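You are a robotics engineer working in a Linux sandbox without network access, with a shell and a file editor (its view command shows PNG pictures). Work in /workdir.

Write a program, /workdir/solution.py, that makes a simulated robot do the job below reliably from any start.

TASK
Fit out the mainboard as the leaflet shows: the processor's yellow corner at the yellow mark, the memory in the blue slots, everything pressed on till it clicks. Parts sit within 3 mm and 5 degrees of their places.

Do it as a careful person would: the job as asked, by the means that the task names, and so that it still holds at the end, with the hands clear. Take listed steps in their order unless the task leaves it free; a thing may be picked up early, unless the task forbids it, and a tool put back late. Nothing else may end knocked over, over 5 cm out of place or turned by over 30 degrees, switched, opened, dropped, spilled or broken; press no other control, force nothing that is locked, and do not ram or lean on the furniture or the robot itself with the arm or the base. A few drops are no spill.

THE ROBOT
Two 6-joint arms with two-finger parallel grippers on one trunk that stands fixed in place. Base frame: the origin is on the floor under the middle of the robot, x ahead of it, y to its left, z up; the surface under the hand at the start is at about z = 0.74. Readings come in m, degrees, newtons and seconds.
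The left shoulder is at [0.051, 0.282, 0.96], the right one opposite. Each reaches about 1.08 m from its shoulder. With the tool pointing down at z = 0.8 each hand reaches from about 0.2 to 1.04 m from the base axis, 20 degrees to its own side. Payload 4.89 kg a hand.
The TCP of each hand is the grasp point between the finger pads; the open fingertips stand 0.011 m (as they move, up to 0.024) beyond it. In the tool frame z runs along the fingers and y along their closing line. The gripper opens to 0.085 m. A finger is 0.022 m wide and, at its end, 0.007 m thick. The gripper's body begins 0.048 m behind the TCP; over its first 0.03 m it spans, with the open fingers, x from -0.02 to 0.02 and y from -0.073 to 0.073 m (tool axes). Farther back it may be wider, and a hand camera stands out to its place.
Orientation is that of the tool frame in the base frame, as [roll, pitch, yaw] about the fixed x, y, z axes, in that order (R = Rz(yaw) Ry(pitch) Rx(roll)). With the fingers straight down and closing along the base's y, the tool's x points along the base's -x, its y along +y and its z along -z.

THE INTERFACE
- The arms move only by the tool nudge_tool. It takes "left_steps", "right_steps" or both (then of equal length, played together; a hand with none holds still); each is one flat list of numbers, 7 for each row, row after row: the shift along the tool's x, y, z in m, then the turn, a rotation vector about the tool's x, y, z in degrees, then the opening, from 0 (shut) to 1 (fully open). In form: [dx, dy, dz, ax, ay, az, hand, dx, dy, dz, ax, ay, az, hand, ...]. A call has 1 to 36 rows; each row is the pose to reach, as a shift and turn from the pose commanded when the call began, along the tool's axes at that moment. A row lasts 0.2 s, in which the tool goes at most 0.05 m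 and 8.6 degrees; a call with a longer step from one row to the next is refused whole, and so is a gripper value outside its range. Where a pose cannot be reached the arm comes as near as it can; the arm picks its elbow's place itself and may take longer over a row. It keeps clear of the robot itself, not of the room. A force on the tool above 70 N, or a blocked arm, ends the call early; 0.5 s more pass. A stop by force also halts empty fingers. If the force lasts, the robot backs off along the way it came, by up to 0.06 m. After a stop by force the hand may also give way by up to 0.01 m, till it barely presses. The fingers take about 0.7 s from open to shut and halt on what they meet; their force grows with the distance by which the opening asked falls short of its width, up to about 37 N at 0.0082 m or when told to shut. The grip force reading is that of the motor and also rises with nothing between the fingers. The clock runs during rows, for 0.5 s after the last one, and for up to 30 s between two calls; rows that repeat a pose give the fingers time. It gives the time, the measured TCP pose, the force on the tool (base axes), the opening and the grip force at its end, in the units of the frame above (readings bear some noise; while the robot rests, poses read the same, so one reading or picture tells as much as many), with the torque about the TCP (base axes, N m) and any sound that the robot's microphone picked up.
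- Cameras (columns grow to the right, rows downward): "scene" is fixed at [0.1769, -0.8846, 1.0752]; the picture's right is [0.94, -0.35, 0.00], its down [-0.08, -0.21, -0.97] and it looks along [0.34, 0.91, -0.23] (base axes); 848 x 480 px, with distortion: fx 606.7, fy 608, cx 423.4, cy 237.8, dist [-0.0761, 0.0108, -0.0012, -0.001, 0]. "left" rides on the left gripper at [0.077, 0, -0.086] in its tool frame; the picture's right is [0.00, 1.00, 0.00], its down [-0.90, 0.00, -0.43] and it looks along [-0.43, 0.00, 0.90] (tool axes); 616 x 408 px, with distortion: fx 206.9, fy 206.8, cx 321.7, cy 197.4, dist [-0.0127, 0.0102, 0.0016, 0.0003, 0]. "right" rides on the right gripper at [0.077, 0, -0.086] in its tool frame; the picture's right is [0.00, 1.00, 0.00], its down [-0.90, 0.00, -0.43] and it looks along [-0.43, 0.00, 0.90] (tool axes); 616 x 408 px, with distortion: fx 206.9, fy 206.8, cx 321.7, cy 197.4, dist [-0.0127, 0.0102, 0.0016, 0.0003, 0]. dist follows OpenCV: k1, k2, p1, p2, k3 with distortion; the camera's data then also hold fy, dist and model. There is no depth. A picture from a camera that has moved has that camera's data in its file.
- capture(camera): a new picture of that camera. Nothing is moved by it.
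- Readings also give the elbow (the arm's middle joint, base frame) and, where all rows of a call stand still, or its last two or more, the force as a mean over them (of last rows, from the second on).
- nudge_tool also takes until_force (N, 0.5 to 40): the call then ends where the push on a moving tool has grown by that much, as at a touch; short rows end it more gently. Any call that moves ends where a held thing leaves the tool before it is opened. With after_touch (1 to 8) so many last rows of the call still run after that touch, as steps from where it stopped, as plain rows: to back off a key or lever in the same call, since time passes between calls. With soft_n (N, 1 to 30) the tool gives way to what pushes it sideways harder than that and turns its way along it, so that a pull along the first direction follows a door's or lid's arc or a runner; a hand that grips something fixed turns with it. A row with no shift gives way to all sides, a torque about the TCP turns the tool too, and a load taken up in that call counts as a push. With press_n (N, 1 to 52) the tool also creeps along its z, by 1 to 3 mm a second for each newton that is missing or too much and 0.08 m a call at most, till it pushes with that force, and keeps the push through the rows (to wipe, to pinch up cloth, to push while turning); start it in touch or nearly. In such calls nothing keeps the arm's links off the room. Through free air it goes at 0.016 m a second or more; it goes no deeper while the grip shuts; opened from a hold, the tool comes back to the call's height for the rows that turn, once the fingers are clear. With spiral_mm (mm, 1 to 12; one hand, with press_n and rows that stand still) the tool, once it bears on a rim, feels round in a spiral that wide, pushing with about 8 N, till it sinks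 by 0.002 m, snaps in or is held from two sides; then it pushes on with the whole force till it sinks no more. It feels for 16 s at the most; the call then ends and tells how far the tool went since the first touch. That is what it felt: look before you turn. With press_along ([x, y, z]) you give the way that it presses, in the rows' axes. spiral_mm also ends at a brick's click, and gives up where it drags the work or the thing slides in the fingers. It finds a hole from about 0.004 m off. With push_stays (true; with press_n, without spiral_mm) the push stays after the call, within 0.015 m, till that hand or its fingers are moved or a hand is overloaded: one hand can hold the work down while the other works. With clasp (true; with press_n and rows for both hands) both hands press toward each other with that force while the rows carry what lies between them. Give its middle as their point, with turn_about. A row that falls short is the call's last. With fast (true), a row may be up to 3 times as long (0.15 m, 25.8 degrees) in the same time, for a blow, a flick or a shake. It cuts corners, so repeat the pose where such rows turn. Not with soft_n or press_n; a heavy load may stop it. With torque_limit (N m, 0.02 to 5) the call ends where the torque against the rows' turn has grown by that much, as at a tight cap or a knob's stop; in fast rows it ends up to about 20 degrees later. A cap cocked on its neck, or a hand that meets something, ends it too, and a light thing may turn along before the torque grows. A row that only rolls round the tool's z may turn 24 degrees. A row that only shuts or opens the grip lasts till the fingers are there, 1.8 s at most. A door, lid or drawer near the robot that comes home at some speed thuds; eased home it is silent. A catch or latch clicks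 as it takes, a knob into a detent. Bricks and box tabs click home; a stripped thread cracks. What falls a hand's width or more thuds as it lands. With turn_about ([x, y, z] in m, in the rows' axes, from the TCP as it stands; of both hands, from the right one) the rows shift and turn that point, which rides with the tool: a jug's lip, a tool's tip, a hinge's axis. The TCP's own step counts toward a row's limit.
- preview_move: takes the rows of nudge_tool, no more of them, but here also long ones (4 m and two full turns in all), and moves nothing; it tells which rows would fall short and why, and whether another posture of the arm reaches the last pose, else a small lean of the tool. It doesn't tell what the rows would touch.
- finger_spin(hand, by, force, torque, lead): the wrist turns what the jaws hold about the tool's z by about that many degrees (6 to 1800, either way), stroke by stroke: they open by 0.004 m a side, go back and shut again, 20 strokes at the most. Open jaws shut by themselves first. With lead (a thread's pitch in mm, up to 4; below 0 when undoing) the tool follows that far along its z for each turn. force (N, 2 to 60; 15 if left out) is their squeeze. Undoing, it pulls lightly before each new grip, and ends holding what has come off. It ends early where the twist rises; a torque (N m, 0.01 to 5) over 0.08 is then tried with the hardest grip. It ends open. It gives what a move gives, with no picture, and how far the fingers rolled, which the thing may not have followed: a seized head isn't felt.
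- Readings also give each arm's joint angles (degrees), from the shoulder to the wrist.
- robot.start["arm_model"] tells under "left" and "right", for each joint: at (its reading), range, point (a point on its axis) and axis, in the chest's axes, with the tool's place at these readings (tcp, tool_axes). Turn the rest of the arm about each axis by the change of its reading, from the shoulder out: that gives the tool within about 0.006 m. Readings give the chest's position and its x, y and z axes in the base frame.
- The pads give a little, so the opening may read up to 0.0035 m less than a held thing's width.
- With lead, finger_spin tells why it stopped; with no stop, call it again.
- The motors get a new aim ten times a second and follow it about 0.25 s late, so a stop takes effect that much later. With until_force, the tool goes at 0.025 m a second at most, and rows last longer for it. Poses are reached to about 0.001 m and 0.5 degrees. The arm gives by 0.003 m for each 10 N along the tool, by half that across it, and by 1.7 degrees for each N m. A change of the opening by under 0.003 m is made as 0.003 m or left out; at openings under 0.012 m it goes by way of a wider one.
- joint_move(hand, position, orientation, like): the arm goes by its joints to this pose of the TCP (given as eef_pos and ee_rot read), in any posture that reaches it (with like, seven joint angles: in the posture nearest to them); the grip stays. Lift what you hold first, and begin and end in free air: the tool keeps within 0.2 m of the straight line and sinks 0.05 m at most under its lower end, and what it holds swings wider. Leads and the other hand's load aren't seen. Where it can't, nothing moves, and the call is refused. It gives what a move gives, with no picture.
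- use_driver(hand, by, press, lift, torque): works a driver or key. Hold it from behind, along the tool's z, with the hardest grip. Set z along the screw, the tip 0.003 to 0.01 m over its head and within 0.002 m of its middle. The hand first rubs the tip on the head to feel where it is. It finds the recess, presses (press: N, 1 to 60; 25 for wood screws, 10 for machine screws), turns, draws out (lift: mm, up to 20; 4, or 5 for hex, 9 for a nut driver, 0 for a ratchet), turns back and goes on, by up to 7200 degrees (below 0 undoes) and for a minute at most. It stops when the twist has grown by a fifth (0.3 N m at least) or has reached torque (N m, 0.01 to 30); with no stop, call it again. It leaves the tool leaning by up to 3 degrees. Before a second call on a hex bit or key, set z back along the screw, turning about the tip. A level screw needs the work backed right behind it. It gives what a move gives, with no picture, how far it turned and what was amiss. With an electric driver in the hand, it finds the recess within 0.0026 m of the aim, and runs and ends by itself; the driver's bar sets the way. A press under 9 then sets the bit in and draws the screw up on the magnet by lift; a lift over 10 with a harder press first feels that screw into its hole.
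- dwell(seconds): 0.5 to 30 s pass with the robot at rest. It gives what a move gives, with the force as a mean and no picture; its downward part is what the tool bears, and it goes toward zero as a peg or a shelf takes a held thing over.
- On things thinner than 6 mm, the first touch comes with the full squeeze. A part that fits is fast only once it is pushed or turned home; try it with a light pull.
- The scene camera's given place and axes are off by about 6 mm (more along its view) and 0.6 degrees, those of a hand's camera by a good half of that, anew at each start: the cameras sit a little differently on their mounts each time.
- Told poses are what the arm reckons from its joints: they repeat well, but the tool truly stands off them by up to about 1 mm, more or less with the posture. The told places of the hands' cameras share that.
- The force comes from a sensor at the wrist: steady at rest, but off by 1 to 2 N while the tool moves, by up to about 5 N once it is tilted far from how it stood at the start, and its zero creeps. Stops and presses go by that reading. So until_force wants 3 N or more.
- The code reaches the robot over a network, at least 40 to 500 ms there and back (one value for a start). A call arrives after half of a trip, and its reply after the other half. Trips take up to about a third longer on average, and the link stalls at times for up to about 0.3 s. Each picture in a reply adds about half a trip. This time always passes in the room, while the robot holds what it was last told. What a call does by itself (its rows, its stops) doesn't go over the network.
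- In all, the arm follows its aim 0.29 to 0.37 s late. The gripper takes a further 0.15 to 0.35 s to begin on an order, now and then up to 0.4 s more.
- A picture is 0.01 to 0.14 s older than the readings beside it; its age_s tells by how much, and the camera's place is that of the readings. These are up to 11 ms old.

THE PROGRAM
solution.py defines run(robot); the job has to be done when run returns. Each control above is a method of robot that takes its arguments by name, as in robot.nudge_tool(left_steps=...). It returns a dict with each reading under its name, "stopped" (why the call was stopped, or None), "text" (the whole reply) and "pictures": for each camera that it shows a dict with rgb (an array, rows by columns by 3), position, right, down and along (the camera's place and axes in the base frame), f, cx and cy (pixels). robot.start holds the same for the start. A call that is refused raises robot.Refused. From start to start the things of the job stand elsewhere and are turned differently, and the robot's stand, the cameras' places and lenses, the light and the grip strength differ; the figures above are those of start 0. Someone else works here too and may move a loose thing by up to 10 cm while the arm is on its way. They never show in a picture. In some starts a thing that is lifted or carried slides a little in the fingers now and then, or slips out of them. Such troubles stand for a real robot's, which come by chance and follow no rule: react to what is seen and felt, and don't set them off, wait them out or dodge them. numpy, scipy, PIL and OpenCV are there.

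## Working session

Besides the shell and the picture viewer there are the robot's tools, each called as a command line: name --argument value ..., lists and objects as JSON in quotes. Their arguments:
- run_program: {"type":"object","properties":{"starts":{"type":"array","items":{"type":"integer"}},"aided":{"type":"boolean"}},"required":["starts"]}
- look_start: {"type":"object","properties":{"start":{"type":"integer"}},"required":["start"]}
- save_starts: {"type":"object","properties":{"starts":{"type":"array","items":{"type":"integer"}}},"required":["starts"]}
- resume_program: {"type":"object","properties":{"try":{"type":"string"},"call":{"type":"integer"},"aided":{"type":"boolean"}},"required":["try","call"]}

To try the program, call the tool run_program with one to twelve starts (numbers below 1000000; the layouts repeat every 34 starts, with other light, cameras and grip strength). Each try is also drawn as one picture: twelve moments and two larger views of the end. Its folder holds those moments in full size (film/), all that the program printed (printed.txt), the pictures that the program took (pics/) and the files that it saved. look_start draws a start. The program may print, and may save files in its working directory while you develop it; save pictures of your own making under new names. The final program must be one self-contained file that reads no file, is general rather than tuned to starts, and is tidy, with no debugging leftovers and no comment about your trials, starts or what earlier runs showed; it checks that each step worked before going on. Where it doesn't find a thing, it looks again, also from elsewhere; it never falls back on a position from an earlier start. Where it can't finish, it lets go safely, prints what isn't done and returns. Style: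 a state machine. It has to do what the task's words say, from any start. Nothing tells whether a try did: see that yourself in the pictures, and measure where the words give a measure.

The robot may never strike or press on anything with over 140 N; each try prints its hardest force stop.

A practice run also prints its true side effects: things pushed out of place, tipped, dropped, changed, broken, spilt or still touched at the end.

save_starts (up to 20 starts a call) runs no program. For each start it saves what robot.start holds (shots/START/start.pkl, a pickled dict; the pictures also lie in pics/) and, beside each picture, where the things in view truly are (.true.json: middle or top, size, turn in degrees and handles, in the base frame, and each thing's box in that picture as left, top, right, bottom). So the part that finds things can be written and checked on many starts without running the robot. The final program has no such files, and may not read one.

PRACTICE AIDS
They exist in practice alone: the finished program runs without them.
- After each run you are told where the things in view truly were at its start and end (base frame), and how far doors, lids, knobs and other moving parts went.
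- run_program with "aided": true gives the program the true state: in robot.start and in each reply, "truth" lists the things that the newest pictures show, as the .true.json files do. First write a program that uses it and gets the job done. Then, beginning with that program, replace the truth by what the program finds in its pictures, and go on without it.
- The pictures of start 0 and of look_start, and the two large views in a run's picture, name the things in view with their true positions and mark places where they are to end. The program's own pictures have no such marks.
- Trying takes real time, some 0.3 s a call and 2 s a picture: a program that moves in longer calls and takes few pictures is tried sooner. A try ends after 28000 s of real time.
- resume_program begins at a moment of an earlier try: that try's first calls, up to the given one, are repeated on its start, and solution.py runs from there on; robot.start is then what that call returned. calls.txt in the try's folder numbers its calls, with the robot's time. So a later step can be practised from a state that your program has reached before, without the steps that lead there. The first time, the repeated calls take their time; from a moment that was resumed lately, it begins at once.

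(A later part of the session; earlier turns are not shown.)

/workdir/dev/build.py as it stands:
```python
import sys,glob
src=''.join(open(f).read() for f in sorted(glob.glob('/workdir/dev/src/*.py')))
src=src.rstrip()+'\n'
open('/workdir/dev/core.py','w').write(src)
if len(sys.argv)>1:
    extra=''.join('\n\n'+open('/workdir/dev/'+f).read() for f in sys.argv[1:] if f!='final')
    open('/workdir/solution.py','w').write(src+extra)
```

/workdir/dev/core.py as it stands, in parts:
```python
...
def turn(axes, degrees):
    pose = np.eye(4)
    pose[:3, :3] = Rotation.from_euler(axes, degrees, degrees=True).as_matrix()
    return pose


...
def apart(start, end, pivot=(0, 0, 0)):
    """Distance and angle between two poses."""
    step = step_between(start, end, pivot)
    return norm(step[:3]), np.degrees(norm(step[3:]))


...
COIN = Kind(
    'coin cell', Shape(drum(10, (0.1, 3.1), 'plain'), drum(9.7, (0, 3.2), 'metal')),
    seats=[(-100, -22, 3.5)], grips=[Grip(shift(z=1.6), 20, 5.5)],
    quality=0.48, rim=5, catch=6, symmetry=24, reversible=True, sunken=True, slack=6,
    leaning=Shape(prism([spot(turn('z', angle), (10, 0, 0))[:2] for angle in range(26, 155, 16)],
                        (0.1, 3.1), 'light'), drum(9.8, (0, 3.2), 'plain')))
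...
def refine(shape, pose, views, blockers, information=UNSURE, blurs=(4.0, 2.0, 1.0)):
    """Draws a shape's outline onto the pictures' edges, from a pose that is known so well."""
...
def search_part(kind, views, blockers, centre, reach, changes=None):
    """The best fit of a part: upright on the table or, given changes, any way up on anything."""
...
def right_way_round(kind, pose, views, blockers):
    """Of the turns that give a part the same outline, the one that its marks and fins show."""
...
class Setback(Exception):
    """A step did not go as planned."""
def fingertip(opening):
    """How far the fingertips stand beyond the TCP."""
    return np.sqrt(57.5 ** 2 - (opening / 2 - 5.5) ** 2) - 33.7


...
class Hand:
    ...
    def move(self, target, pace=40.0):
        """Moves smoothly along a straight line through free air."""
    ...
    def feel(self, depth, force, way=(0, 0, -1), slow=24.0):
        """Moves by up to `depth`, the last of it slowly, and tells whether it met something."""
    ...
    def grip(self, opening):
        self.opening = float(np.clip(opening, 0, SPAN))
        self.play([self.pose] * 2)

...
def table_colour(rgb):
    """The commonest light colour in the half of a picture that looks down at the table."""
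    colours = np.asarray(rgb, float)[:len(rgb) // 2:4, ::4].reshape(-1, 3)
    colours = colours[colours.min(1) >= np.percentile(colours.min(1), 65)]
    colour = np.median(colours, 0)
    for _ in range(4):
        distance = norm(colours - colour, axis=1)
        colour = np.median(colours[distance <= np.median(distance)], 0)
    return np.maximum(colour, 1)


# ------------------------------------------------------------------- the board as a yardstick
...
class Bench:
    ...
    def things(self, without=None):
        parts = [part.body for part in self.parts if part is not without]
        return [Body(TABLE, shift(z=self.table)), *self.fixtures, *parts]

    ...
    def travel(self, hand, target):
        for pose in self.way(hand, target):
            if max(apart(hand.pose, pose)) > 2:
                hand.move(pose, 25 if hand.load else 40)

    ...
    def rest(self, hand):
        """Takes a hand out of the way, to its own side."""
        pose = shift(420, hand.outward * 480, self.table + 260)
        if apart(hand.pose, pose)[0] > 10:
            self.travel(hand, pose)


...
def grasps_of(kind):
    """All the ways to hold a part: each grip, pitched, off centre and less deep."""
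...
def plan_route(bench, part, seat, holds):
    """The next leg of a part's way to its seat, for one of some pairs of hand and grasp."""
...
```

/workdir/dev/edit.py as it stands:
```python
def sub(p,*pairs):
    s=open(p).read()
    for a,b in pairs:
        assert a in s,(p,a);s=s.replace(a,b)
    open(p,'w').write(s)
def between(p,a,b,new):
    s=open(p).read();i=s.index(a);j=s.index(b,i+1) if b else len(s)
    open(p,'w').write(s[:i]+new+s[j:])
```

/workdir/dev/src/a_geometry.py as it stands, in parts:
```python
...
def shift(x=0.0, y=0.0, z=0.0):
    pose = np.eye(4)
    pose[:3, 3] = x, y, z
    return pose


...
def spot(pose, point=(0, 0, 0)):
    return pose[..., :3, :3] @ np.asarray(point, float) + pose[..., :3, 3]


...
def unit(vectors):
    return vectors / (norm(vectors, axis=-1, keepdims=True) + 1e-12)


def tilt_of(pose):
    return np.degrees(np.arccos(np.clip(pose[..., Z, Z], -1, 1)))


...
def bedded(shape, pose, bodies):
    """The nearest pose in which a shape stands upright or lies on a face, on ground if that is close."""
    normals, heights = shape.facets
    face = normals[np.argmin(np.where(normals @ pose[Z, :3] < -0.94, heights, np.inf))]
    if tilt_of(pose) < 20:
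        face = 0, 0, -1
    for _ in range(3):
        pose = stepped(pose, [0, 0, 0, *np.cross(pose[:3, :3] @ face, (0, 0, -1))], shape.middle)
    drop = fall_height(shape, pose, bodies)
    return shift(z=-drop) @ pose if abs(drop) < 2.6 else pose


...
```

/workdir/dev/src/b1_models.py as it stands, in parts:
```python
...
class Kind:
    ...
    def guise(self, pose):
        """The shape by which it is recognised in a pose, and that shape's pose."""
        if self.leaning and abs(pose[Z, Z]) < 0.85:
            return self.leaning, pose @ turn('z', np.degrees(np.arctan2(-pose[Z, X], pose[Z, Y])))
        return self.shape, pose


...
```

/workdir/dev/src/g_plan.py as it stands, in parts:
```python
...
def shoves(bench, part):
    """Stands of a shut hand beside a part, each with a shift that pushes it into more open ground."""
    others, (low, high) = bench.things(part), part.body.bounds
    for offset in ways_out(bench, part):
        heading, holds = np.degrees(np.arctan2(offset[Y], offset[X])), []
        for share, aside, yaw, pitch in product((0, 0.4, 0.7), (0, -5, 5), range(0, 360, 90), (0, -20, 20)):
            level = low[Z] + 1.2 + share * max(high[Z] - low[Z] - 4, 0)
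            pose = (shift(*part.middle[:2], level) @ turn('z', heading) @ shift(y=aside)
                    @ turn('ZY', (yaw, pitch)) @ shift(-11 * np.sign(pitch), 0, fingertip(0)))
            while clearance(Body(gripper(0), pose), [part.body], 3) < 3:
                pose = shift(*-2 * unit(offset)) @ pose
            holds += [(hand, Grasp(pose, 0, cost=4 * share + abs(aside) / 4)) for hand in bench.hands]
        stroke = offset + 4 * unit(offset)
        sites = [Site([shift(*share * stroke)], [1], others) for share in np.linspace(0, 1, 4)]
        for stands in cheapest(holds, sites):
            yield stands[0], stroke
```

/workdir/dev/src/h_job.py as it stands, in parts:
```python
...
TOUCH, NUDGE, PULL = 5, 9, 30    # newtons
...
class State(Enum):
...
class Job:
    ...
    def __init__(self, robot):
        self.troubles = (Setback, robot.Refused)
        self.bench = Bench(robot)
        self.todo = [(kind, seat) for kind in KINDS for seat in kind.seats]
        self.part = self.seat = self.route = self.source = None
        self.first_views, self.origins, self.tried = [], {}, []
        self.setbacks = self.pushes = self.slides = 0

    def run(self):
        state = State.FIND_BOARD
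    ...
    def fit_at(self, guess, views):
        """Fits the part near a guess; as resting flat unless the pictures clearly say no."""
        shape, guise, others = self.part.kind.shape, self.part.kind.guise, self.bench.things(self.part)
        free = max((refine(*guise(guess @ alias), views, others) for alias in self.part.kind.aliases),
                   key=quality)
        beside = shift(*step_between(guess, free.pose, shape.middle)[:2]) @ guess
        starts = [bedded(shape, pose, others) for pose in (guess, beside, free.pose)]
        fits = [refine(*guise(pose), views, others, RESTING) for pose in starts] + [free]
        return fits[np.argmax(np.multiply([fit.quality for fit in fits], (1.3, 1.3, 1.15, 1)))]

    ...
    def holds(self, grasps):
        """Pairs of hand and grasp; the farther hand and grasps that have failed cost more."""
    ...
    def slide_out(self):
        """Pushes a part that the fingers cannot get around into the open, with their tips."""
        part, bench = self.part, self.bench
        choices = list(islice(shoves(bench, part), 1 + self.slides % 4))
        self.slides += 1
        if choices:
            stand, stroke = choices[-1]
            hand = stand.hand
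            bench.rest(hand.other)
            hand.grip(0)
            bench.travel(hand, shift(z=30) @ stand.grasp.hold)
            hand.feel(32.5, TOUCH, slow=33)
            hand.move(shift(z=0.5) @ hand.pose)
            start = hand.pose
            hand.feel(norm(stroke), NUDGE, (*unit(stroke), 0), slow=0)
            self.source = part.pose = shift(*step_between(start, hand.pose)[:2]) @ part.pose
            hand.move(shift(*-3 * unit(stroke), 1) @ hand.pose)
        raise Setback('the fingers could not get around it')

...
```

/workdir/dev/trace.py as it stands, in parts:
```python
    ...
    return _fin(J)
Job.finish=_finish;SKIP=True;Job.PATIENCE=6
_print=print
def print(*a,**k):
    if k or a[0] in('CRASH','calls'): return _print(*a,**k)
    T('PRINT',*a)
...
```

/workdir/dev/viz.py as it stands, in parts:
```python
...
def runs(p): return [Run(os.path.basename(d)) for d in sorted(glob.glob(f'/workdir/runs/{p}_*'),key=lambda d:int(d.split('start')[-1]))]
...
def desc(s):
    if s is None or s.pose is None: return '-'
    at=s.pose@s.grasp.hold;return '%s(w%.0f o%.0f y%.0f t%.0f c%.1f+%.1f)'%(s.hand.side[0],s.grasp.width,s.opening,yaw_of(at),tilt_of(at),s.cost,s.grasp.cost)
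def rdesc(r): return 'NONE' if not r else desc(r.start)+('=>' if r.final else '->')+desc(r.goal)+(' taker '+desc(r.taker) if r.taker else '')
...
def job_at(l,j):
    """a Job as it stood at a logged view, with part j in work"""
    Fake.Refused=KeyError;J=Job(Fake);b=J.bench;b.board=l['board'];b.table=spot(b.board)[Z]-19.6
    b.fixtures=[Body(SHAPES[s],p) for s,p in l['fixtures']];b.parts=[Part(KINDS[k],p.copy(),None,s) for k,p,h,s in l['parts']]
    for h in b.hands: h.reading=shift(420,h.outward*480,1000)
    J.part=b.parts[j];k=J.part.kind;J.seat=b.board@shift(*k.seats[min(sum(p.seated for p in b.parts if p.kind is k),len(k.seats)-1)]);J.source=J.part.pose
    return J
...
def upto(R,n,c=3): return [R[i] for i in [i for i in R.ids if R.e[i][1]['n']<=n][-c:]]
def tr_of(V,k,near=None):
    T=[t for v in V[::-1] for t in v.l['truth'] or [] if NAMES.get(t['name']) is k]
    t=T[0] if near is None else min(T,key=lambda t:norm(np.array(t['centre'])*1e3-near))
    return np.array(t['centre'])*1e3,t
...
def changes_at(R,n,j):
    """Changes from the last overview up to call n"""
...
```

View /tmp/m.png

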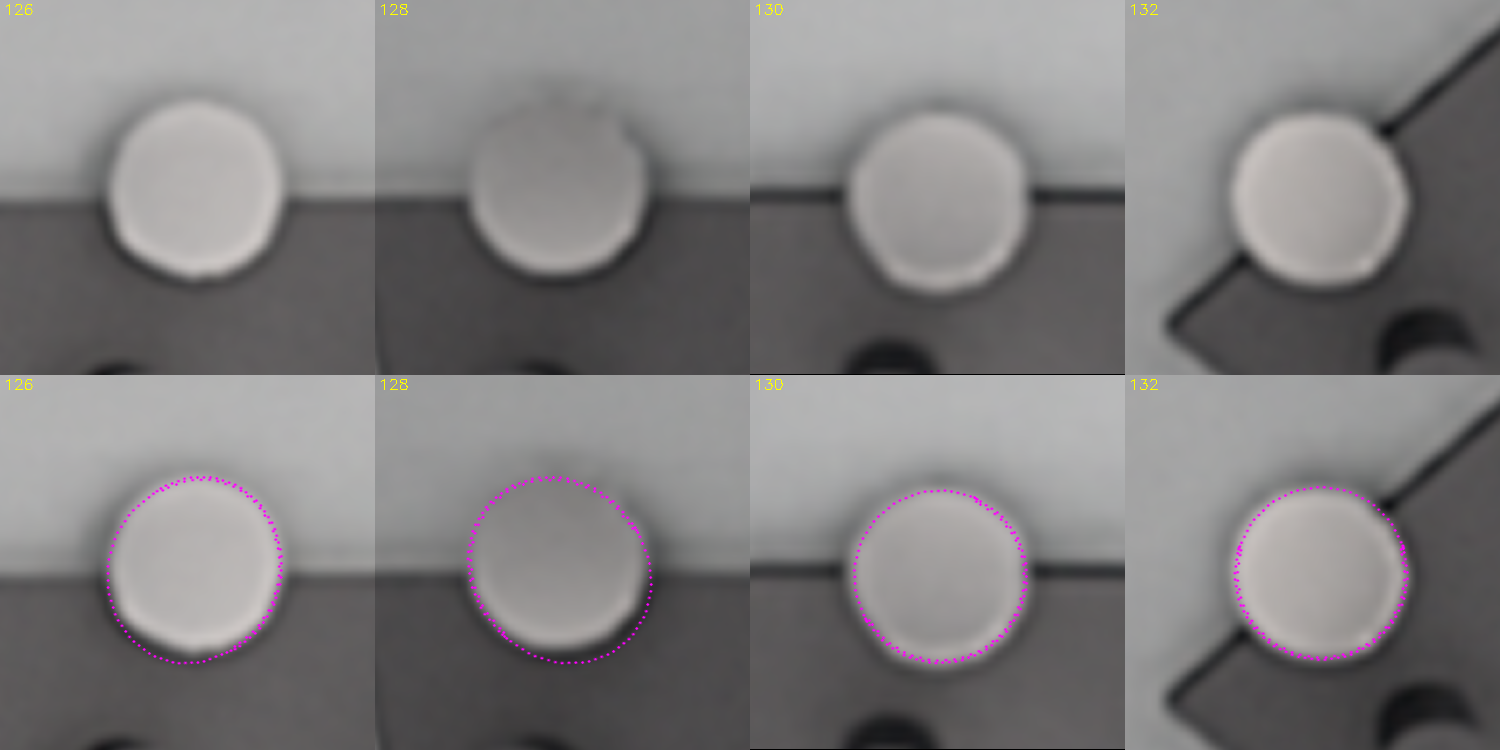

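```bash
cd /workdir/dev; cp -r src /tmp/src_before8; python3 - <<'EOF'
from edit import *
sub('src/a_geometry.py',("""    face = normals[np.argmin(np.where(normals @ pose[Z, :3] < -0.94, heights, np.inf))]
    if tilt_of(pose) < 20:
        face = 0, 0, -1
    for _ in range(3):
        pose =""","""    for _ in range(4):
        downward = -normals @ pose[Z, :3]
        face = normals[np.argmin(np.where(downward >= min(downward.max(), 0.94), heights, np.inf))]
        if tilt_of(pose) < 20:
            face = 0, 0, -1
        pose ="""))
sub('src/b1_models.py',("if self.leaning and abs(pose[Z, Z]) < 0.85:","if self.leaning and 0.15 < abs(pose[Z, Z]) < 0.8:"))
sub('src/g_plan.py',("level = low[Z] + 1.2 + share","level = max(low[Z], bench.table) + 1.2 + share"))
between('src/h_job.py',"        choices = list(islice(shoves","        raise Setback('the fingers could not get around it')","""        choices = list(islice(shoves(bench, part), 1 + self.jams % 4))
        self.slides += 1
        if choices:
            stand, stroke = choices[-1]
            hand, way = stand.hand, np.r_[unit(stroke), 0]
            bench.rest(hand.other)
            hand.grip(0)
            bench.travel(hand, shift(z=30) @ stand.grasp.hold)
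            hand.feel(32.5, TOUCH, slow=33)
            start = spot(hand.pose)
            for _ in range(3):    # the fingertips may catch on the ground
                hand.move(shift(z=0.8) @ hand.pose)
                if not hand.feel(max(norm(stroke) - way @ (spot(hand.pose) - start), 1), NUDGE, way, slow=0):
                    break
            gained = way @ (spot(hand.pose) - start)
            self.jams += gained < 12
            self.source = part.pose = shift(*way * (gained - 4)) @ part.pose
            hand.move(shift(*[0, 0, 1] - 3 * way) @ hand.pose)
""")
sub('src/h_job.py',("        self.setbacks = self.pushes = self.slides = 0\n\n    def run","        self.setbacks = self.pushes = self.slides = self.jams = 0\n\n    def run"),("        self.setbacks = self.pushes = self.slides = 0\n        return State.LOCATE","        self.setbacks = self.pushes = self.slides = self.jams = 0\n        return State.LOCATE"))
EOF
grep -n "def slide_out" -A26 src/h_job.py; cat edit.py; cat py; cat drops.py; for r in 014 015 016 017 018; do python3 st.py $r 2>/dev/null; done
```

```text
285:    def slide_out(self):
286-        """Pushes a part that the fingers cannot get around into the open, with their tips."""
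287-        part, bench = self.part, self.bench
288-        choices = list(islice(shoves(bench, part), 1 + self.jams % 4))
289-        self.slides += 1
290-        if choices:
291-            stand, stroke = choices[-1]
292-            hand, way = stand.hand, np.r_[unit(stroke), 0]
293-            bench.rest(hand.other)
294-            hand.grip(0)
295-            bench.travel(hand, shift(z=30) @ stand.grasp.hold)
296-            hand.feel(32.5, TOUCH, slow=33)
297-            start = spot(hand.pose)
298-            for _ in range(3):    # the fingertips may catch on the ground
299-                hand.move(shift(z=0.8) @ hand.pose)
300-                if not hand.feel(max(norm(stroke) - way @ (spot(hand.pose) - start), 1), NUDGE, way, slow=0):
301-                    break
302-            gained = way @ (spot(hand.pose) - start)
303-            self.jams += gained < 12
304-            self.source = part.pose = shift(*way * (gained - 4)) @ part.pose
305-            hand.move(shift(*[0, 0, 1] - 3 * way) @ hand.pose)
306-        raise Setback('the fingers could not get around it')
307-
308-    def aim(self, stand):
309-        """Brings the open hand before the part, and makes sure that the part is still there."""
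310-        hand, part, others = stand.hand, self.part, self.bench.things(self.part)
311-        hand.opening = stand.opening
def sub(p,*pairs):
    s=open(p).read()
    for a,b in pairs:
        assert a in s,(p,a);s=s.replace(a,b)
    open(p,'w').write(s)
def between(p,a,b,new):
    s=open(p).read();i=s.index(a);j=s.index(b,i+1) if b else len(s)
    open(p,'w').write(s[:i]+new+s[j:])
#!/bin/bash
rm -f /tmp/m.png; cd /workdir/dev; python3 build.py; (echo "from viz import *"; cat) > _tmp.py; OMP_NUM_THREADS=1 OPENBLAS_NUM_THREADS=1 python3 _tmp.py "$@"
import sys,re
from viz import *
def episodes():
    for R in runs(sys.argv[2] if len(sys.argv)>2 else '018'):
        seen=[]
        lines=open(R.d+'/trace.txt').read().split('\n');k=None;ids=R.ids;N=[R.e[i][1]['n'] for i in ids]
        for a,line in enumerate(lines):
            m=re.match(r' *(\d+) +\d+ == (\w+) (.*)',line)
            if m and m[3] in NAMES: k=NAMES[m[3]]
            if '    search ' not in line or k is None: continue
            R.c.clear();n=int(line.split()[0]);V=upto(R,n,3);l=V[-1].l
            try: j=inwork(R,l,k)
            except Exception: continue
            at=(spot(V[0].l['hands'][0][0])+spot(V[1].l['hands'][0][0]))/2-[67,0,85]
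            oth=[spot(p,k.shape.middle) for m,(kk,p,h,s) in enumerate(l['parts']) if KINDS[kk] is k and m!=j]
            T=[np.array(t['centre'])*1e3 for v in V for t in v.l['truth'] or [] if NAMES.get(t['name']) is k]
            T=[c for c in T if all(norm(c-o)>6 for o in oth) and abs(c-at)[:2].max()<25+k.shape.radius]
            if norm(spot(V[0].l['hands'][0][0])-spot(V[1].l['hands'][0][0]))>130: continue
            c=T[0] if T else None;key=(k,(c if T else at))
            if any(kk is k and norm(p-key[1])<12 for kk,p in seen) or (not T and sum(kk is k for kk,p in seen)>3): continue
            seen.append(key);yield R,n,k,j,V,at,c
            R.c.clear()
        R.c.clear()
if __name__=='__main__':
  for e,(R,n,k,j,V,at,c) in enumerate(episodes()):
    if e%2!=int(sys.argv[1]) or R.d.split('/')[-1][:3]=='017': continue
    l=V[-1].l;J=job_at(l,j);ch,_=changes_at(R,n,j);t0=time.time()
    f=search_part(k,V,J.bench.things(J.part),(*at[:2],J.bench.table),30+k.shape.radius,ch)
    d=norm(spot(f.pose,k.shape.middle)-c) if c is not None and f.pose is not None else -1
    flag='' if (0<=d<5 and f.quality>k.quality) or (c is None and f.quality<.6*k.quality) else '<<<'
    print(R.name,n,k.name[:12],'none' if c is None else spot(inv(l['board']),c).round(),'d%.0f q%.2f/%.2f %.0fs'%(d,f.quality,k.quality,time.time()-t0),flag,flush=True)
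    R.c.clear()
014_start10 222 sec60:l coi84:l cpu151:l
014_start24 101 sec61:l coi85:lSKIP!
015_start24 32 
016_start0 68 cpu61:l(TypeError("<lambda>() got an unexpected keyword argument )
016_start11 36 (noway) (noway) (noway) (noway) (noway)
016_start13 36 (noway) (noway) (noway) (noway) (noway)
016_start17 446 coi439:l(TypeError("<lambda>() got an unexpected keyword argument )
016_start18 111 (noway) (noway) (noway) (noway) (noway)
016_start23 526 
017_start0 1115 cpu61:lpM(slip)lpMHMiu sink146:lp(slip)(slip)lpi(slip)(slip)lpi(slip)SKIP! pin197:lpi(slip)lpLlpMiu22 pin339:lpi(slip)lpi(slip)lpLlpLlpSKIP! fan456:lpi(slip)lpi(nomeet)MSlpi(nomeet)Mi(nomeet)Mi(nomeet)SKIP!L squ565:lpi(slip)lpi21 nar640:lpi(slip)lpMHMiu mem736:lpi(slip)lpMi21 mem830:lpi(slip)lpi21 sec876:lpi(slip)l(sight)l(sight)lpR(TypeError("<lambda>() got an unexpected keyword argument )
017_start11 384 pin126:lpi(slip)l(sight)lpMi28 pin263:lpi(slip)lpMi21 pin321:lpi(slip)lpR(noget)lpR(noget)lpR(noget)lpR(TypeError("<lambda>() got an unexpected keyword argument )
017_start13 871 cpu61:lpi(slip)lpMiu sink126:lpi(slip)lpiu pin179:lpi(slip)lpMHMi21 pin249:lpi(slip)lp(closed)lpMLlpMLlpSKIP! pin395:lpi(slip)lpMHMi21 pin486:lpi(slip)lpMi21 squ569:lpi(slip)lpi21 nar615:lpi(slip)lpMSlpi21 nar780:lpSlpi21 mem829:lpi(slip)lpR(TypeError("<lambda>() got an unexpected keyword argument )
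017_start18 98 cpu61:lpi(slip)lpR(TypeError("<lambda>() got an unexpected keyword argument )
018_start35 687 cpu61:lpi(slip)lpiu sink111:lFpi(slip)lFpiu pin256:lpi(slip)lpi21 fan340:lpi(slip)lpi21 nar405:lpi(slip)lpi21 mem470:lpi(slip)lpR(slid)lpMHMi21 mem555:lpi(slip)lFpR(slid)lpM(noway)M(noway)M(noway)M(noway)M(noway)SKIP!L(noway)L(noway)
018_start49 2047 cpu61:lpi(slip)lFpMiu pin258:lpi(slip)lFpMHMi21 fan362:lpi(slip)lFpi21 nar474:lpi(slip)lFpMHMi28 mem603:lpi(slip)lFpR(slid)lFpR(slid)lpR(slid)lpR(slid)lpR(slid)lFpR(slid)SKIP! mem845:lpi(slip)lFpR(slid)lp(closed)lpMHMi(stands)Mi(stands)Mi(stands)Mi(stands)SKIP!L coi1198:lFp(gone)lp(closed)lp(closed)lp(closed)lp(closed)lp(closed)lpSKIP! net1333:lpi(short)Mi9 vid1362:lpi(slip)lF(sight)lF(sight)lF(sight)lF(sight)lF(sight)lFpR(slid)SKIP!
018_start55 1972 cpu63:lpi(slip)lFpMiu pin186:lpi(slip)lFpMLlpMiu(noclick)lFpMi21 pin379:lpi(slip)lFpMiu22 pin494:lpi(slip)lpi21 pin535:lpi(slip)lFpMi21 fan624:lpi(slip)lFpi21 mem787:lpi(slip)lFpR(slid)lFpR(slid)lFpR(slid)lFpR(slid)lFpR(slid)lFpR(slid)SKIP! mem1137:lpi(slip)lFpR(slid)lpR(slid)lFp(closed)lpR(slid)lpR(slid)lFp(closed)SKIP! mem1362:l(short)lpi21 coi1424:lFp(gone)lFpR(slid)lpR(slid)lpR(slid)lFpR(slid)lFpR(slid)lpR(slid)SKIP! vid1928:lpi(slip)lpi14
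018_start60 2433 cpu61:lpi(slip)lFpMiu pin250:lpi(slip)lFpM(slip)lFpMHMi21 fan439:lp(gone)lFpi(stands)Mi21 squ541:lpi(slip)lpi21 nar580:lp(slip)lp(slip)lp(slip)lpMi(slip)lu22 nar664:lpi(slip)lFpMLlpMSlpi21 mem882:lp(slip)lpMi(slip)lF(sight)lF(sight)lF(sight)lF(sight)lF(sight)SKIP! coi1488:lpi(slip)lFp(met)lFp(met)lFp(met)lFp(met)lFp(met)lFpSKIP! vid2321:lpi(slip)lFpMHMi14
018_start61 1209 sink91:lpi(slip)lpiu pin136:lpi(slip)lFpMi21 pin276:lpi(slip)lFpMLlpM(slip)lFpMi28 squ466:lpi(slip)lpi21 nar534:lF(sight)lFpi(slip)lFpLlpMLlpMHMi21 mem869:lpi(slip)lpi21 mem909:lpi(slip)lpMi21 mem954:lpi(slip)lFpMHMi21 sec1086:lpi(slip)lpi21
018_start66 2084 sink96:lFpi(slip)lFpMiu pin231:lpi(slip)lFpR(slid)lpR(slid)lFpR(slid)lFpR(slid)lFpR(slid)lFpR(slid)SKIP! pin514:lpi(slip)lpi21 pin558:lpi(slip)lFpR(slid)lFpMHMi21 squ765:lpi(slip)lpi(slip)lFpi21 nar888:lF(sight)lF(sight)lF(sight)lF(sight)lF(sight)lF(sight)lF(sight)SKIP! mem1765:lpi(slip)lFpMHMLlFpR(slid)lpR(slid)lpR(slid)lpR(slid)lpR(slid)lpR(slid)SKIP!
```

```bash
cd /workdir/dev; python3 - <<'EOF'
from edit import *
sub('src/h_job.py',("shift(*[0, 0, 1] - 3 * way)","shift(*-3 * way[:2], 1)"))
EOF
./py <<'EOF'
R=Run('019_start51');V=upto(R,657,3);l=V[0].l;J=job_at(l,5);b=J.bench
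J.part.pose=shift(z=-.9)@J.part.pose
s,st=next(shoves(b,J.part));print(desc(s),spot(inv(b.board)@s.grasp.hold),st)
for R in runs('019'):
    ids=[i for i in R.ids if R.e[i][1]['tag']=='pick'][:1];n=R.e[ids[0]][1]['n'];V=upto(R,n,7);c,t=tr_of(V,COIN)
    l=V[2].l;j=idx(l,COIN);J=job_at(l,j);ch,_=changes_at(R,n,j)
    f=search_part(COIN,V[:3],J.bench.things(J.part),(*c[:2]+[7,-5],J.bench.table),40,ch)
    g=J.fit_at(f.pose,V[3:6]);P=right_way_round(COIN,g.pose,V[3:6],[]);J.part.pose=P
    print(R.name,t['tilt'],spot(inv(l['board']),c),Bd(J,f.pose),'%.2f'%f.quality,Bd(J,P),P[:3,2],'%.2f'%g.quality,rdesc(plan_route(J.bench,J.part,J.seat,J.holds(grasps_of(COIN)))))
    R.c.clear()
EOF
```

```text
l(w0 o1 y0 t0 c1.4+0.0) [-31.45 163.97   5.14] [59.    0.11]
45 40 [-151.68 -257.46  -10.02] [-152.2 -256.3 -8.7 y-165.7 t42.3] 0.74 [-152.4 -256.2 -8.4 y-175.7 t45.3] [-0.12  0.7   0.7 ] 0.69 r(w20 o42 y-85 t30 c3.7+1.7)=>r(w20 o26 y15 t15 c1.9+1.7)
50 48 [-158.52 -268.54   -8.57] [-159.9 -267.9 -7.7 y-82.2 t128.6] 0.59 [-159.9 -267.8 -7.9 y80.2 t51.3] [-0.78  0.06  0.63] 0.60 r(w20 o42 y-8 t8 c0.1+3.1)=>r(w20 o26 y-0 t45 c4.8+3.1)
51 25 [-176.23 -263.35  -16.07] [-176.2 -263.0 -13.7 y-55.4 t34.7] 0.76 [-175.0 -263.2 -14.8 y-55.0 t0.0] [-0.  0.  1.] 0.56 r(w20 o42 y20 t0 c0.4+6.6)=>r(w20 o26 y-0 t0 c0.0+6.6)
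52 47 [-160.45 -266.55   -8.1 ] [-160.5 -267.5 -8.0 y74.1 t48.7] 0.78 [-160.7 -267.7 -7.4 y-102.9 t49.8] [-0.75  0.13  0.64] 0.72 r(w20 o27 y-12 t5 c0.9+3.1)=>r(w20 o26 y-15 t45 c5.1+3.1)
83 41 [-150.56 -257.13  -10.09] [-151.4 -256.7 -8.8 y-65.8 t43.4] 0.80 [-151.4 -256.8 -8.8 y-169.5 t43.1] [-0.07  0.68  0.73] 0.77 r(w20 o42 y-80 t28 c3.2+1.7)=>r(w20 o26 y-15 t15 c2.1+1.7)
89 46 [-161.8  -269.95   -8.45] [-161.4 -270.2 -7.4 y-178.5 t130.4] 0.45 [-161.5 -270.3 -7.5 y98.9 t46.2] [-0.69 -0.22  0.69] 0.48 r(w20 o42 y23 t17 c1.1+3.1)=>r(w20 o26 y0 t30 c2.1+3.1)
```

```bash
cd /workdir/dev; python3 - <<'EOF'
from edit import *
sub('src/h_job.py',("""        return fits[np.argmax(np.multiply([fit.quality for fit in fits], (1.3, 1.3, 1.15, 1)))]""",
"""        trust = 1.3 if apart(starts[0], guess)[1] < 12 else 1.12
        return fits[np.argmax(np.multiply([fit.quality for fit in fits], (trust, trust, 1.12, 1)))]"""))
EOF
./py <<'EOF'
for R in runs('019'):
    ids=[i for i in R.ids if R.e[i][1]['tag']=='pick'][:1];n=R.e[ids[0]][1]['n'];V=upto(R,n,7);c,t=tr_of(V,COIN)
    if R.name!='51': continue
    l=V[2].l;j=idx(l,COIN);J=job_at(l,j);ch,_=changes_at(R,n,j)
    f=search_part(COIN,V[:3],J.bench.things(J.part),(*c[:2]+[7,-5],J.bench.table),40,ch)
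    g=J.fit_at(f.pose,V[3:6]);P=right_way_round(COIN,g.pose,V[3:6],[]);J.part.pose=P
    r=plan_route(J.bench,J.part,J.seat,J.holds(grasps_of(COIN)))
    print(R.name,t['tilt'],spot(inv(l['board']),c),Bd(J,f.pose),'%.2f'%f.quality,Bd(J,P),P[:3,2],'%.2f'%g.quality,rdesc(r),spot(inv(l['board'])@r.start.pose@r.start.grasp.hold,(0,0,-fingertip(20))))
    for s in (COIN.leaning,COIN.shape):
        Q=P@turn('z', np.degrees(np.arctan2(-P[Z, X], P[Z, Y])));h=refine(s,Q,V[3:6],J.bench.things(J.part));print(Bd(J,h.pose),h.quality)
    R.c.clear()
EOF
```

```text
51 25 [-176.23 -263.35  -16.07] [-176.2 -263.0 -13.7 y-55.4 t34.7] 0.76 [-176.2 -263.2 -13.1 y-54.6 t36.7] [-0.59  0.07  0.8 ] 0.63 r(w20 o42 y-9 t22 c1.6+6.6)=>r(w20 o26 y-0 t15 c0.5+6.6) [-176.03 -263.2   -13.59]
[-176.2 -263.1 -13.3 y-95.5 t37.7] 0.6656087617341756
[-176.2 -263.2 -13.1 y-97.1 t36.8] 0.6322119337888574
```

```bash
cd /workdir/dev; sed -i 's/Job.PATIENCE=6/Job.PATIENCE=8/' trace.py; python3 build.py harness.py trace.py; cat harness.py; for d in ../runs/010_* ../runs/019_*; do echo $d $(ls -tr --time-style=+%T -l $d/pics | awk 'NR==2{a=$6} END{print a,$6}'); done; df -h /workdir | tail -1; du -sh ../runs
```

```text
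import pickle,time as _t
np.set_printoptions(precision=1,suppress=True,linewidth=200)
LOG=[];TRUTH={};TAG=['']
class Spy:
    def __init__(s,r): s.r=r;s.start=r.start;s.Refused=r.Refused;s.n=0;s.last=r.start
    def __getattr__(s,k):
        f=getattr(s.r,k)
        def g(**a):
            s.n+=1;r=f(**a);s.last={**s.last,**r};return r
        return g
_look=Hand.look
def _l(H):
    v=_look(H);v.i=H.robot.n
    LOG.append(dict(n=H.robot.n,tag=TAG[0],side=H.side,pose=v.pose,hands=[(h.pose,h.width) for h in (H,H.other)],gains=TABLE_GREY/np.median(H.table_colours,0),truth=H.robot.last.get('truth'),board=BENCH[0].board,
        fixtures=[(SHAPES.index(b.shape),b.pose) for b in BENCH[0].fixtures],parts=[(KINDS.index(p.kind),p.pose,bool(p.holder),p.seated) for p in BENCH[0].parts]))
    pickle.dump(LOG,open('log.pkl','wb'));return v
Hand.look=_l
SHAPES=[BOARD,LEAFLET]+[r.shape for r in RACKS]
BENCH=[None];_bi=Bench.__init__
def _b(s,r): _bi(s,r);BENCH[0]=s
Bench.__init__=_b
../runs/010_start0 00:00:00 00:00:00
../runs/010_start1 00:00:00 00:00:00
../runs/010_start11 00:00:00 00:00:00
../runs/010_start13 00:00:00 00:00:00
../runs/010_start14 00:00:00 00:00:00
../runs/010_start17 00:00:00 00:00:00
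../runs/010_start18 00:00:00 00:00:00
../runs/010_start19 00:00:00 00:00:00
../runs/010_start20 00:00:00 00:00:00
../runs/010_start27 00:00:00 00:00:00
../runs/010_start32 00:00:00 00:00:00
../runs/010_start4 00:00:00 00:00:00
../runs/019_start45 00:00:00 00:00:00
../runs/019_start50 00:00:00 00:00:00
../runs/019_start51 00:00:00 00:00:00
../runs/019_start52 00:00:00 00:00:00
../runs/019_start83 00:00:00 00:00:00
../runs/019_start89 00:00:00 00:00:00
/dev/vda        252G  5.0G   77G   7% /
3.3G	../runs
```

```bash
cd /workdir/dev; (nohup bash -c 'for i in $(seq 1 200); do echo $(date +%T) $(ps -eo rss,pcpu,comm | grep python | awk "{printf \"%d/%d \",\$1/1024,\$2}") ; sleep 30; done' > /tmp/mon.txt 2>&1 &) ; sleep 1; cat /tmp/mon.txt
```

```text
09:18:38 15/0
```

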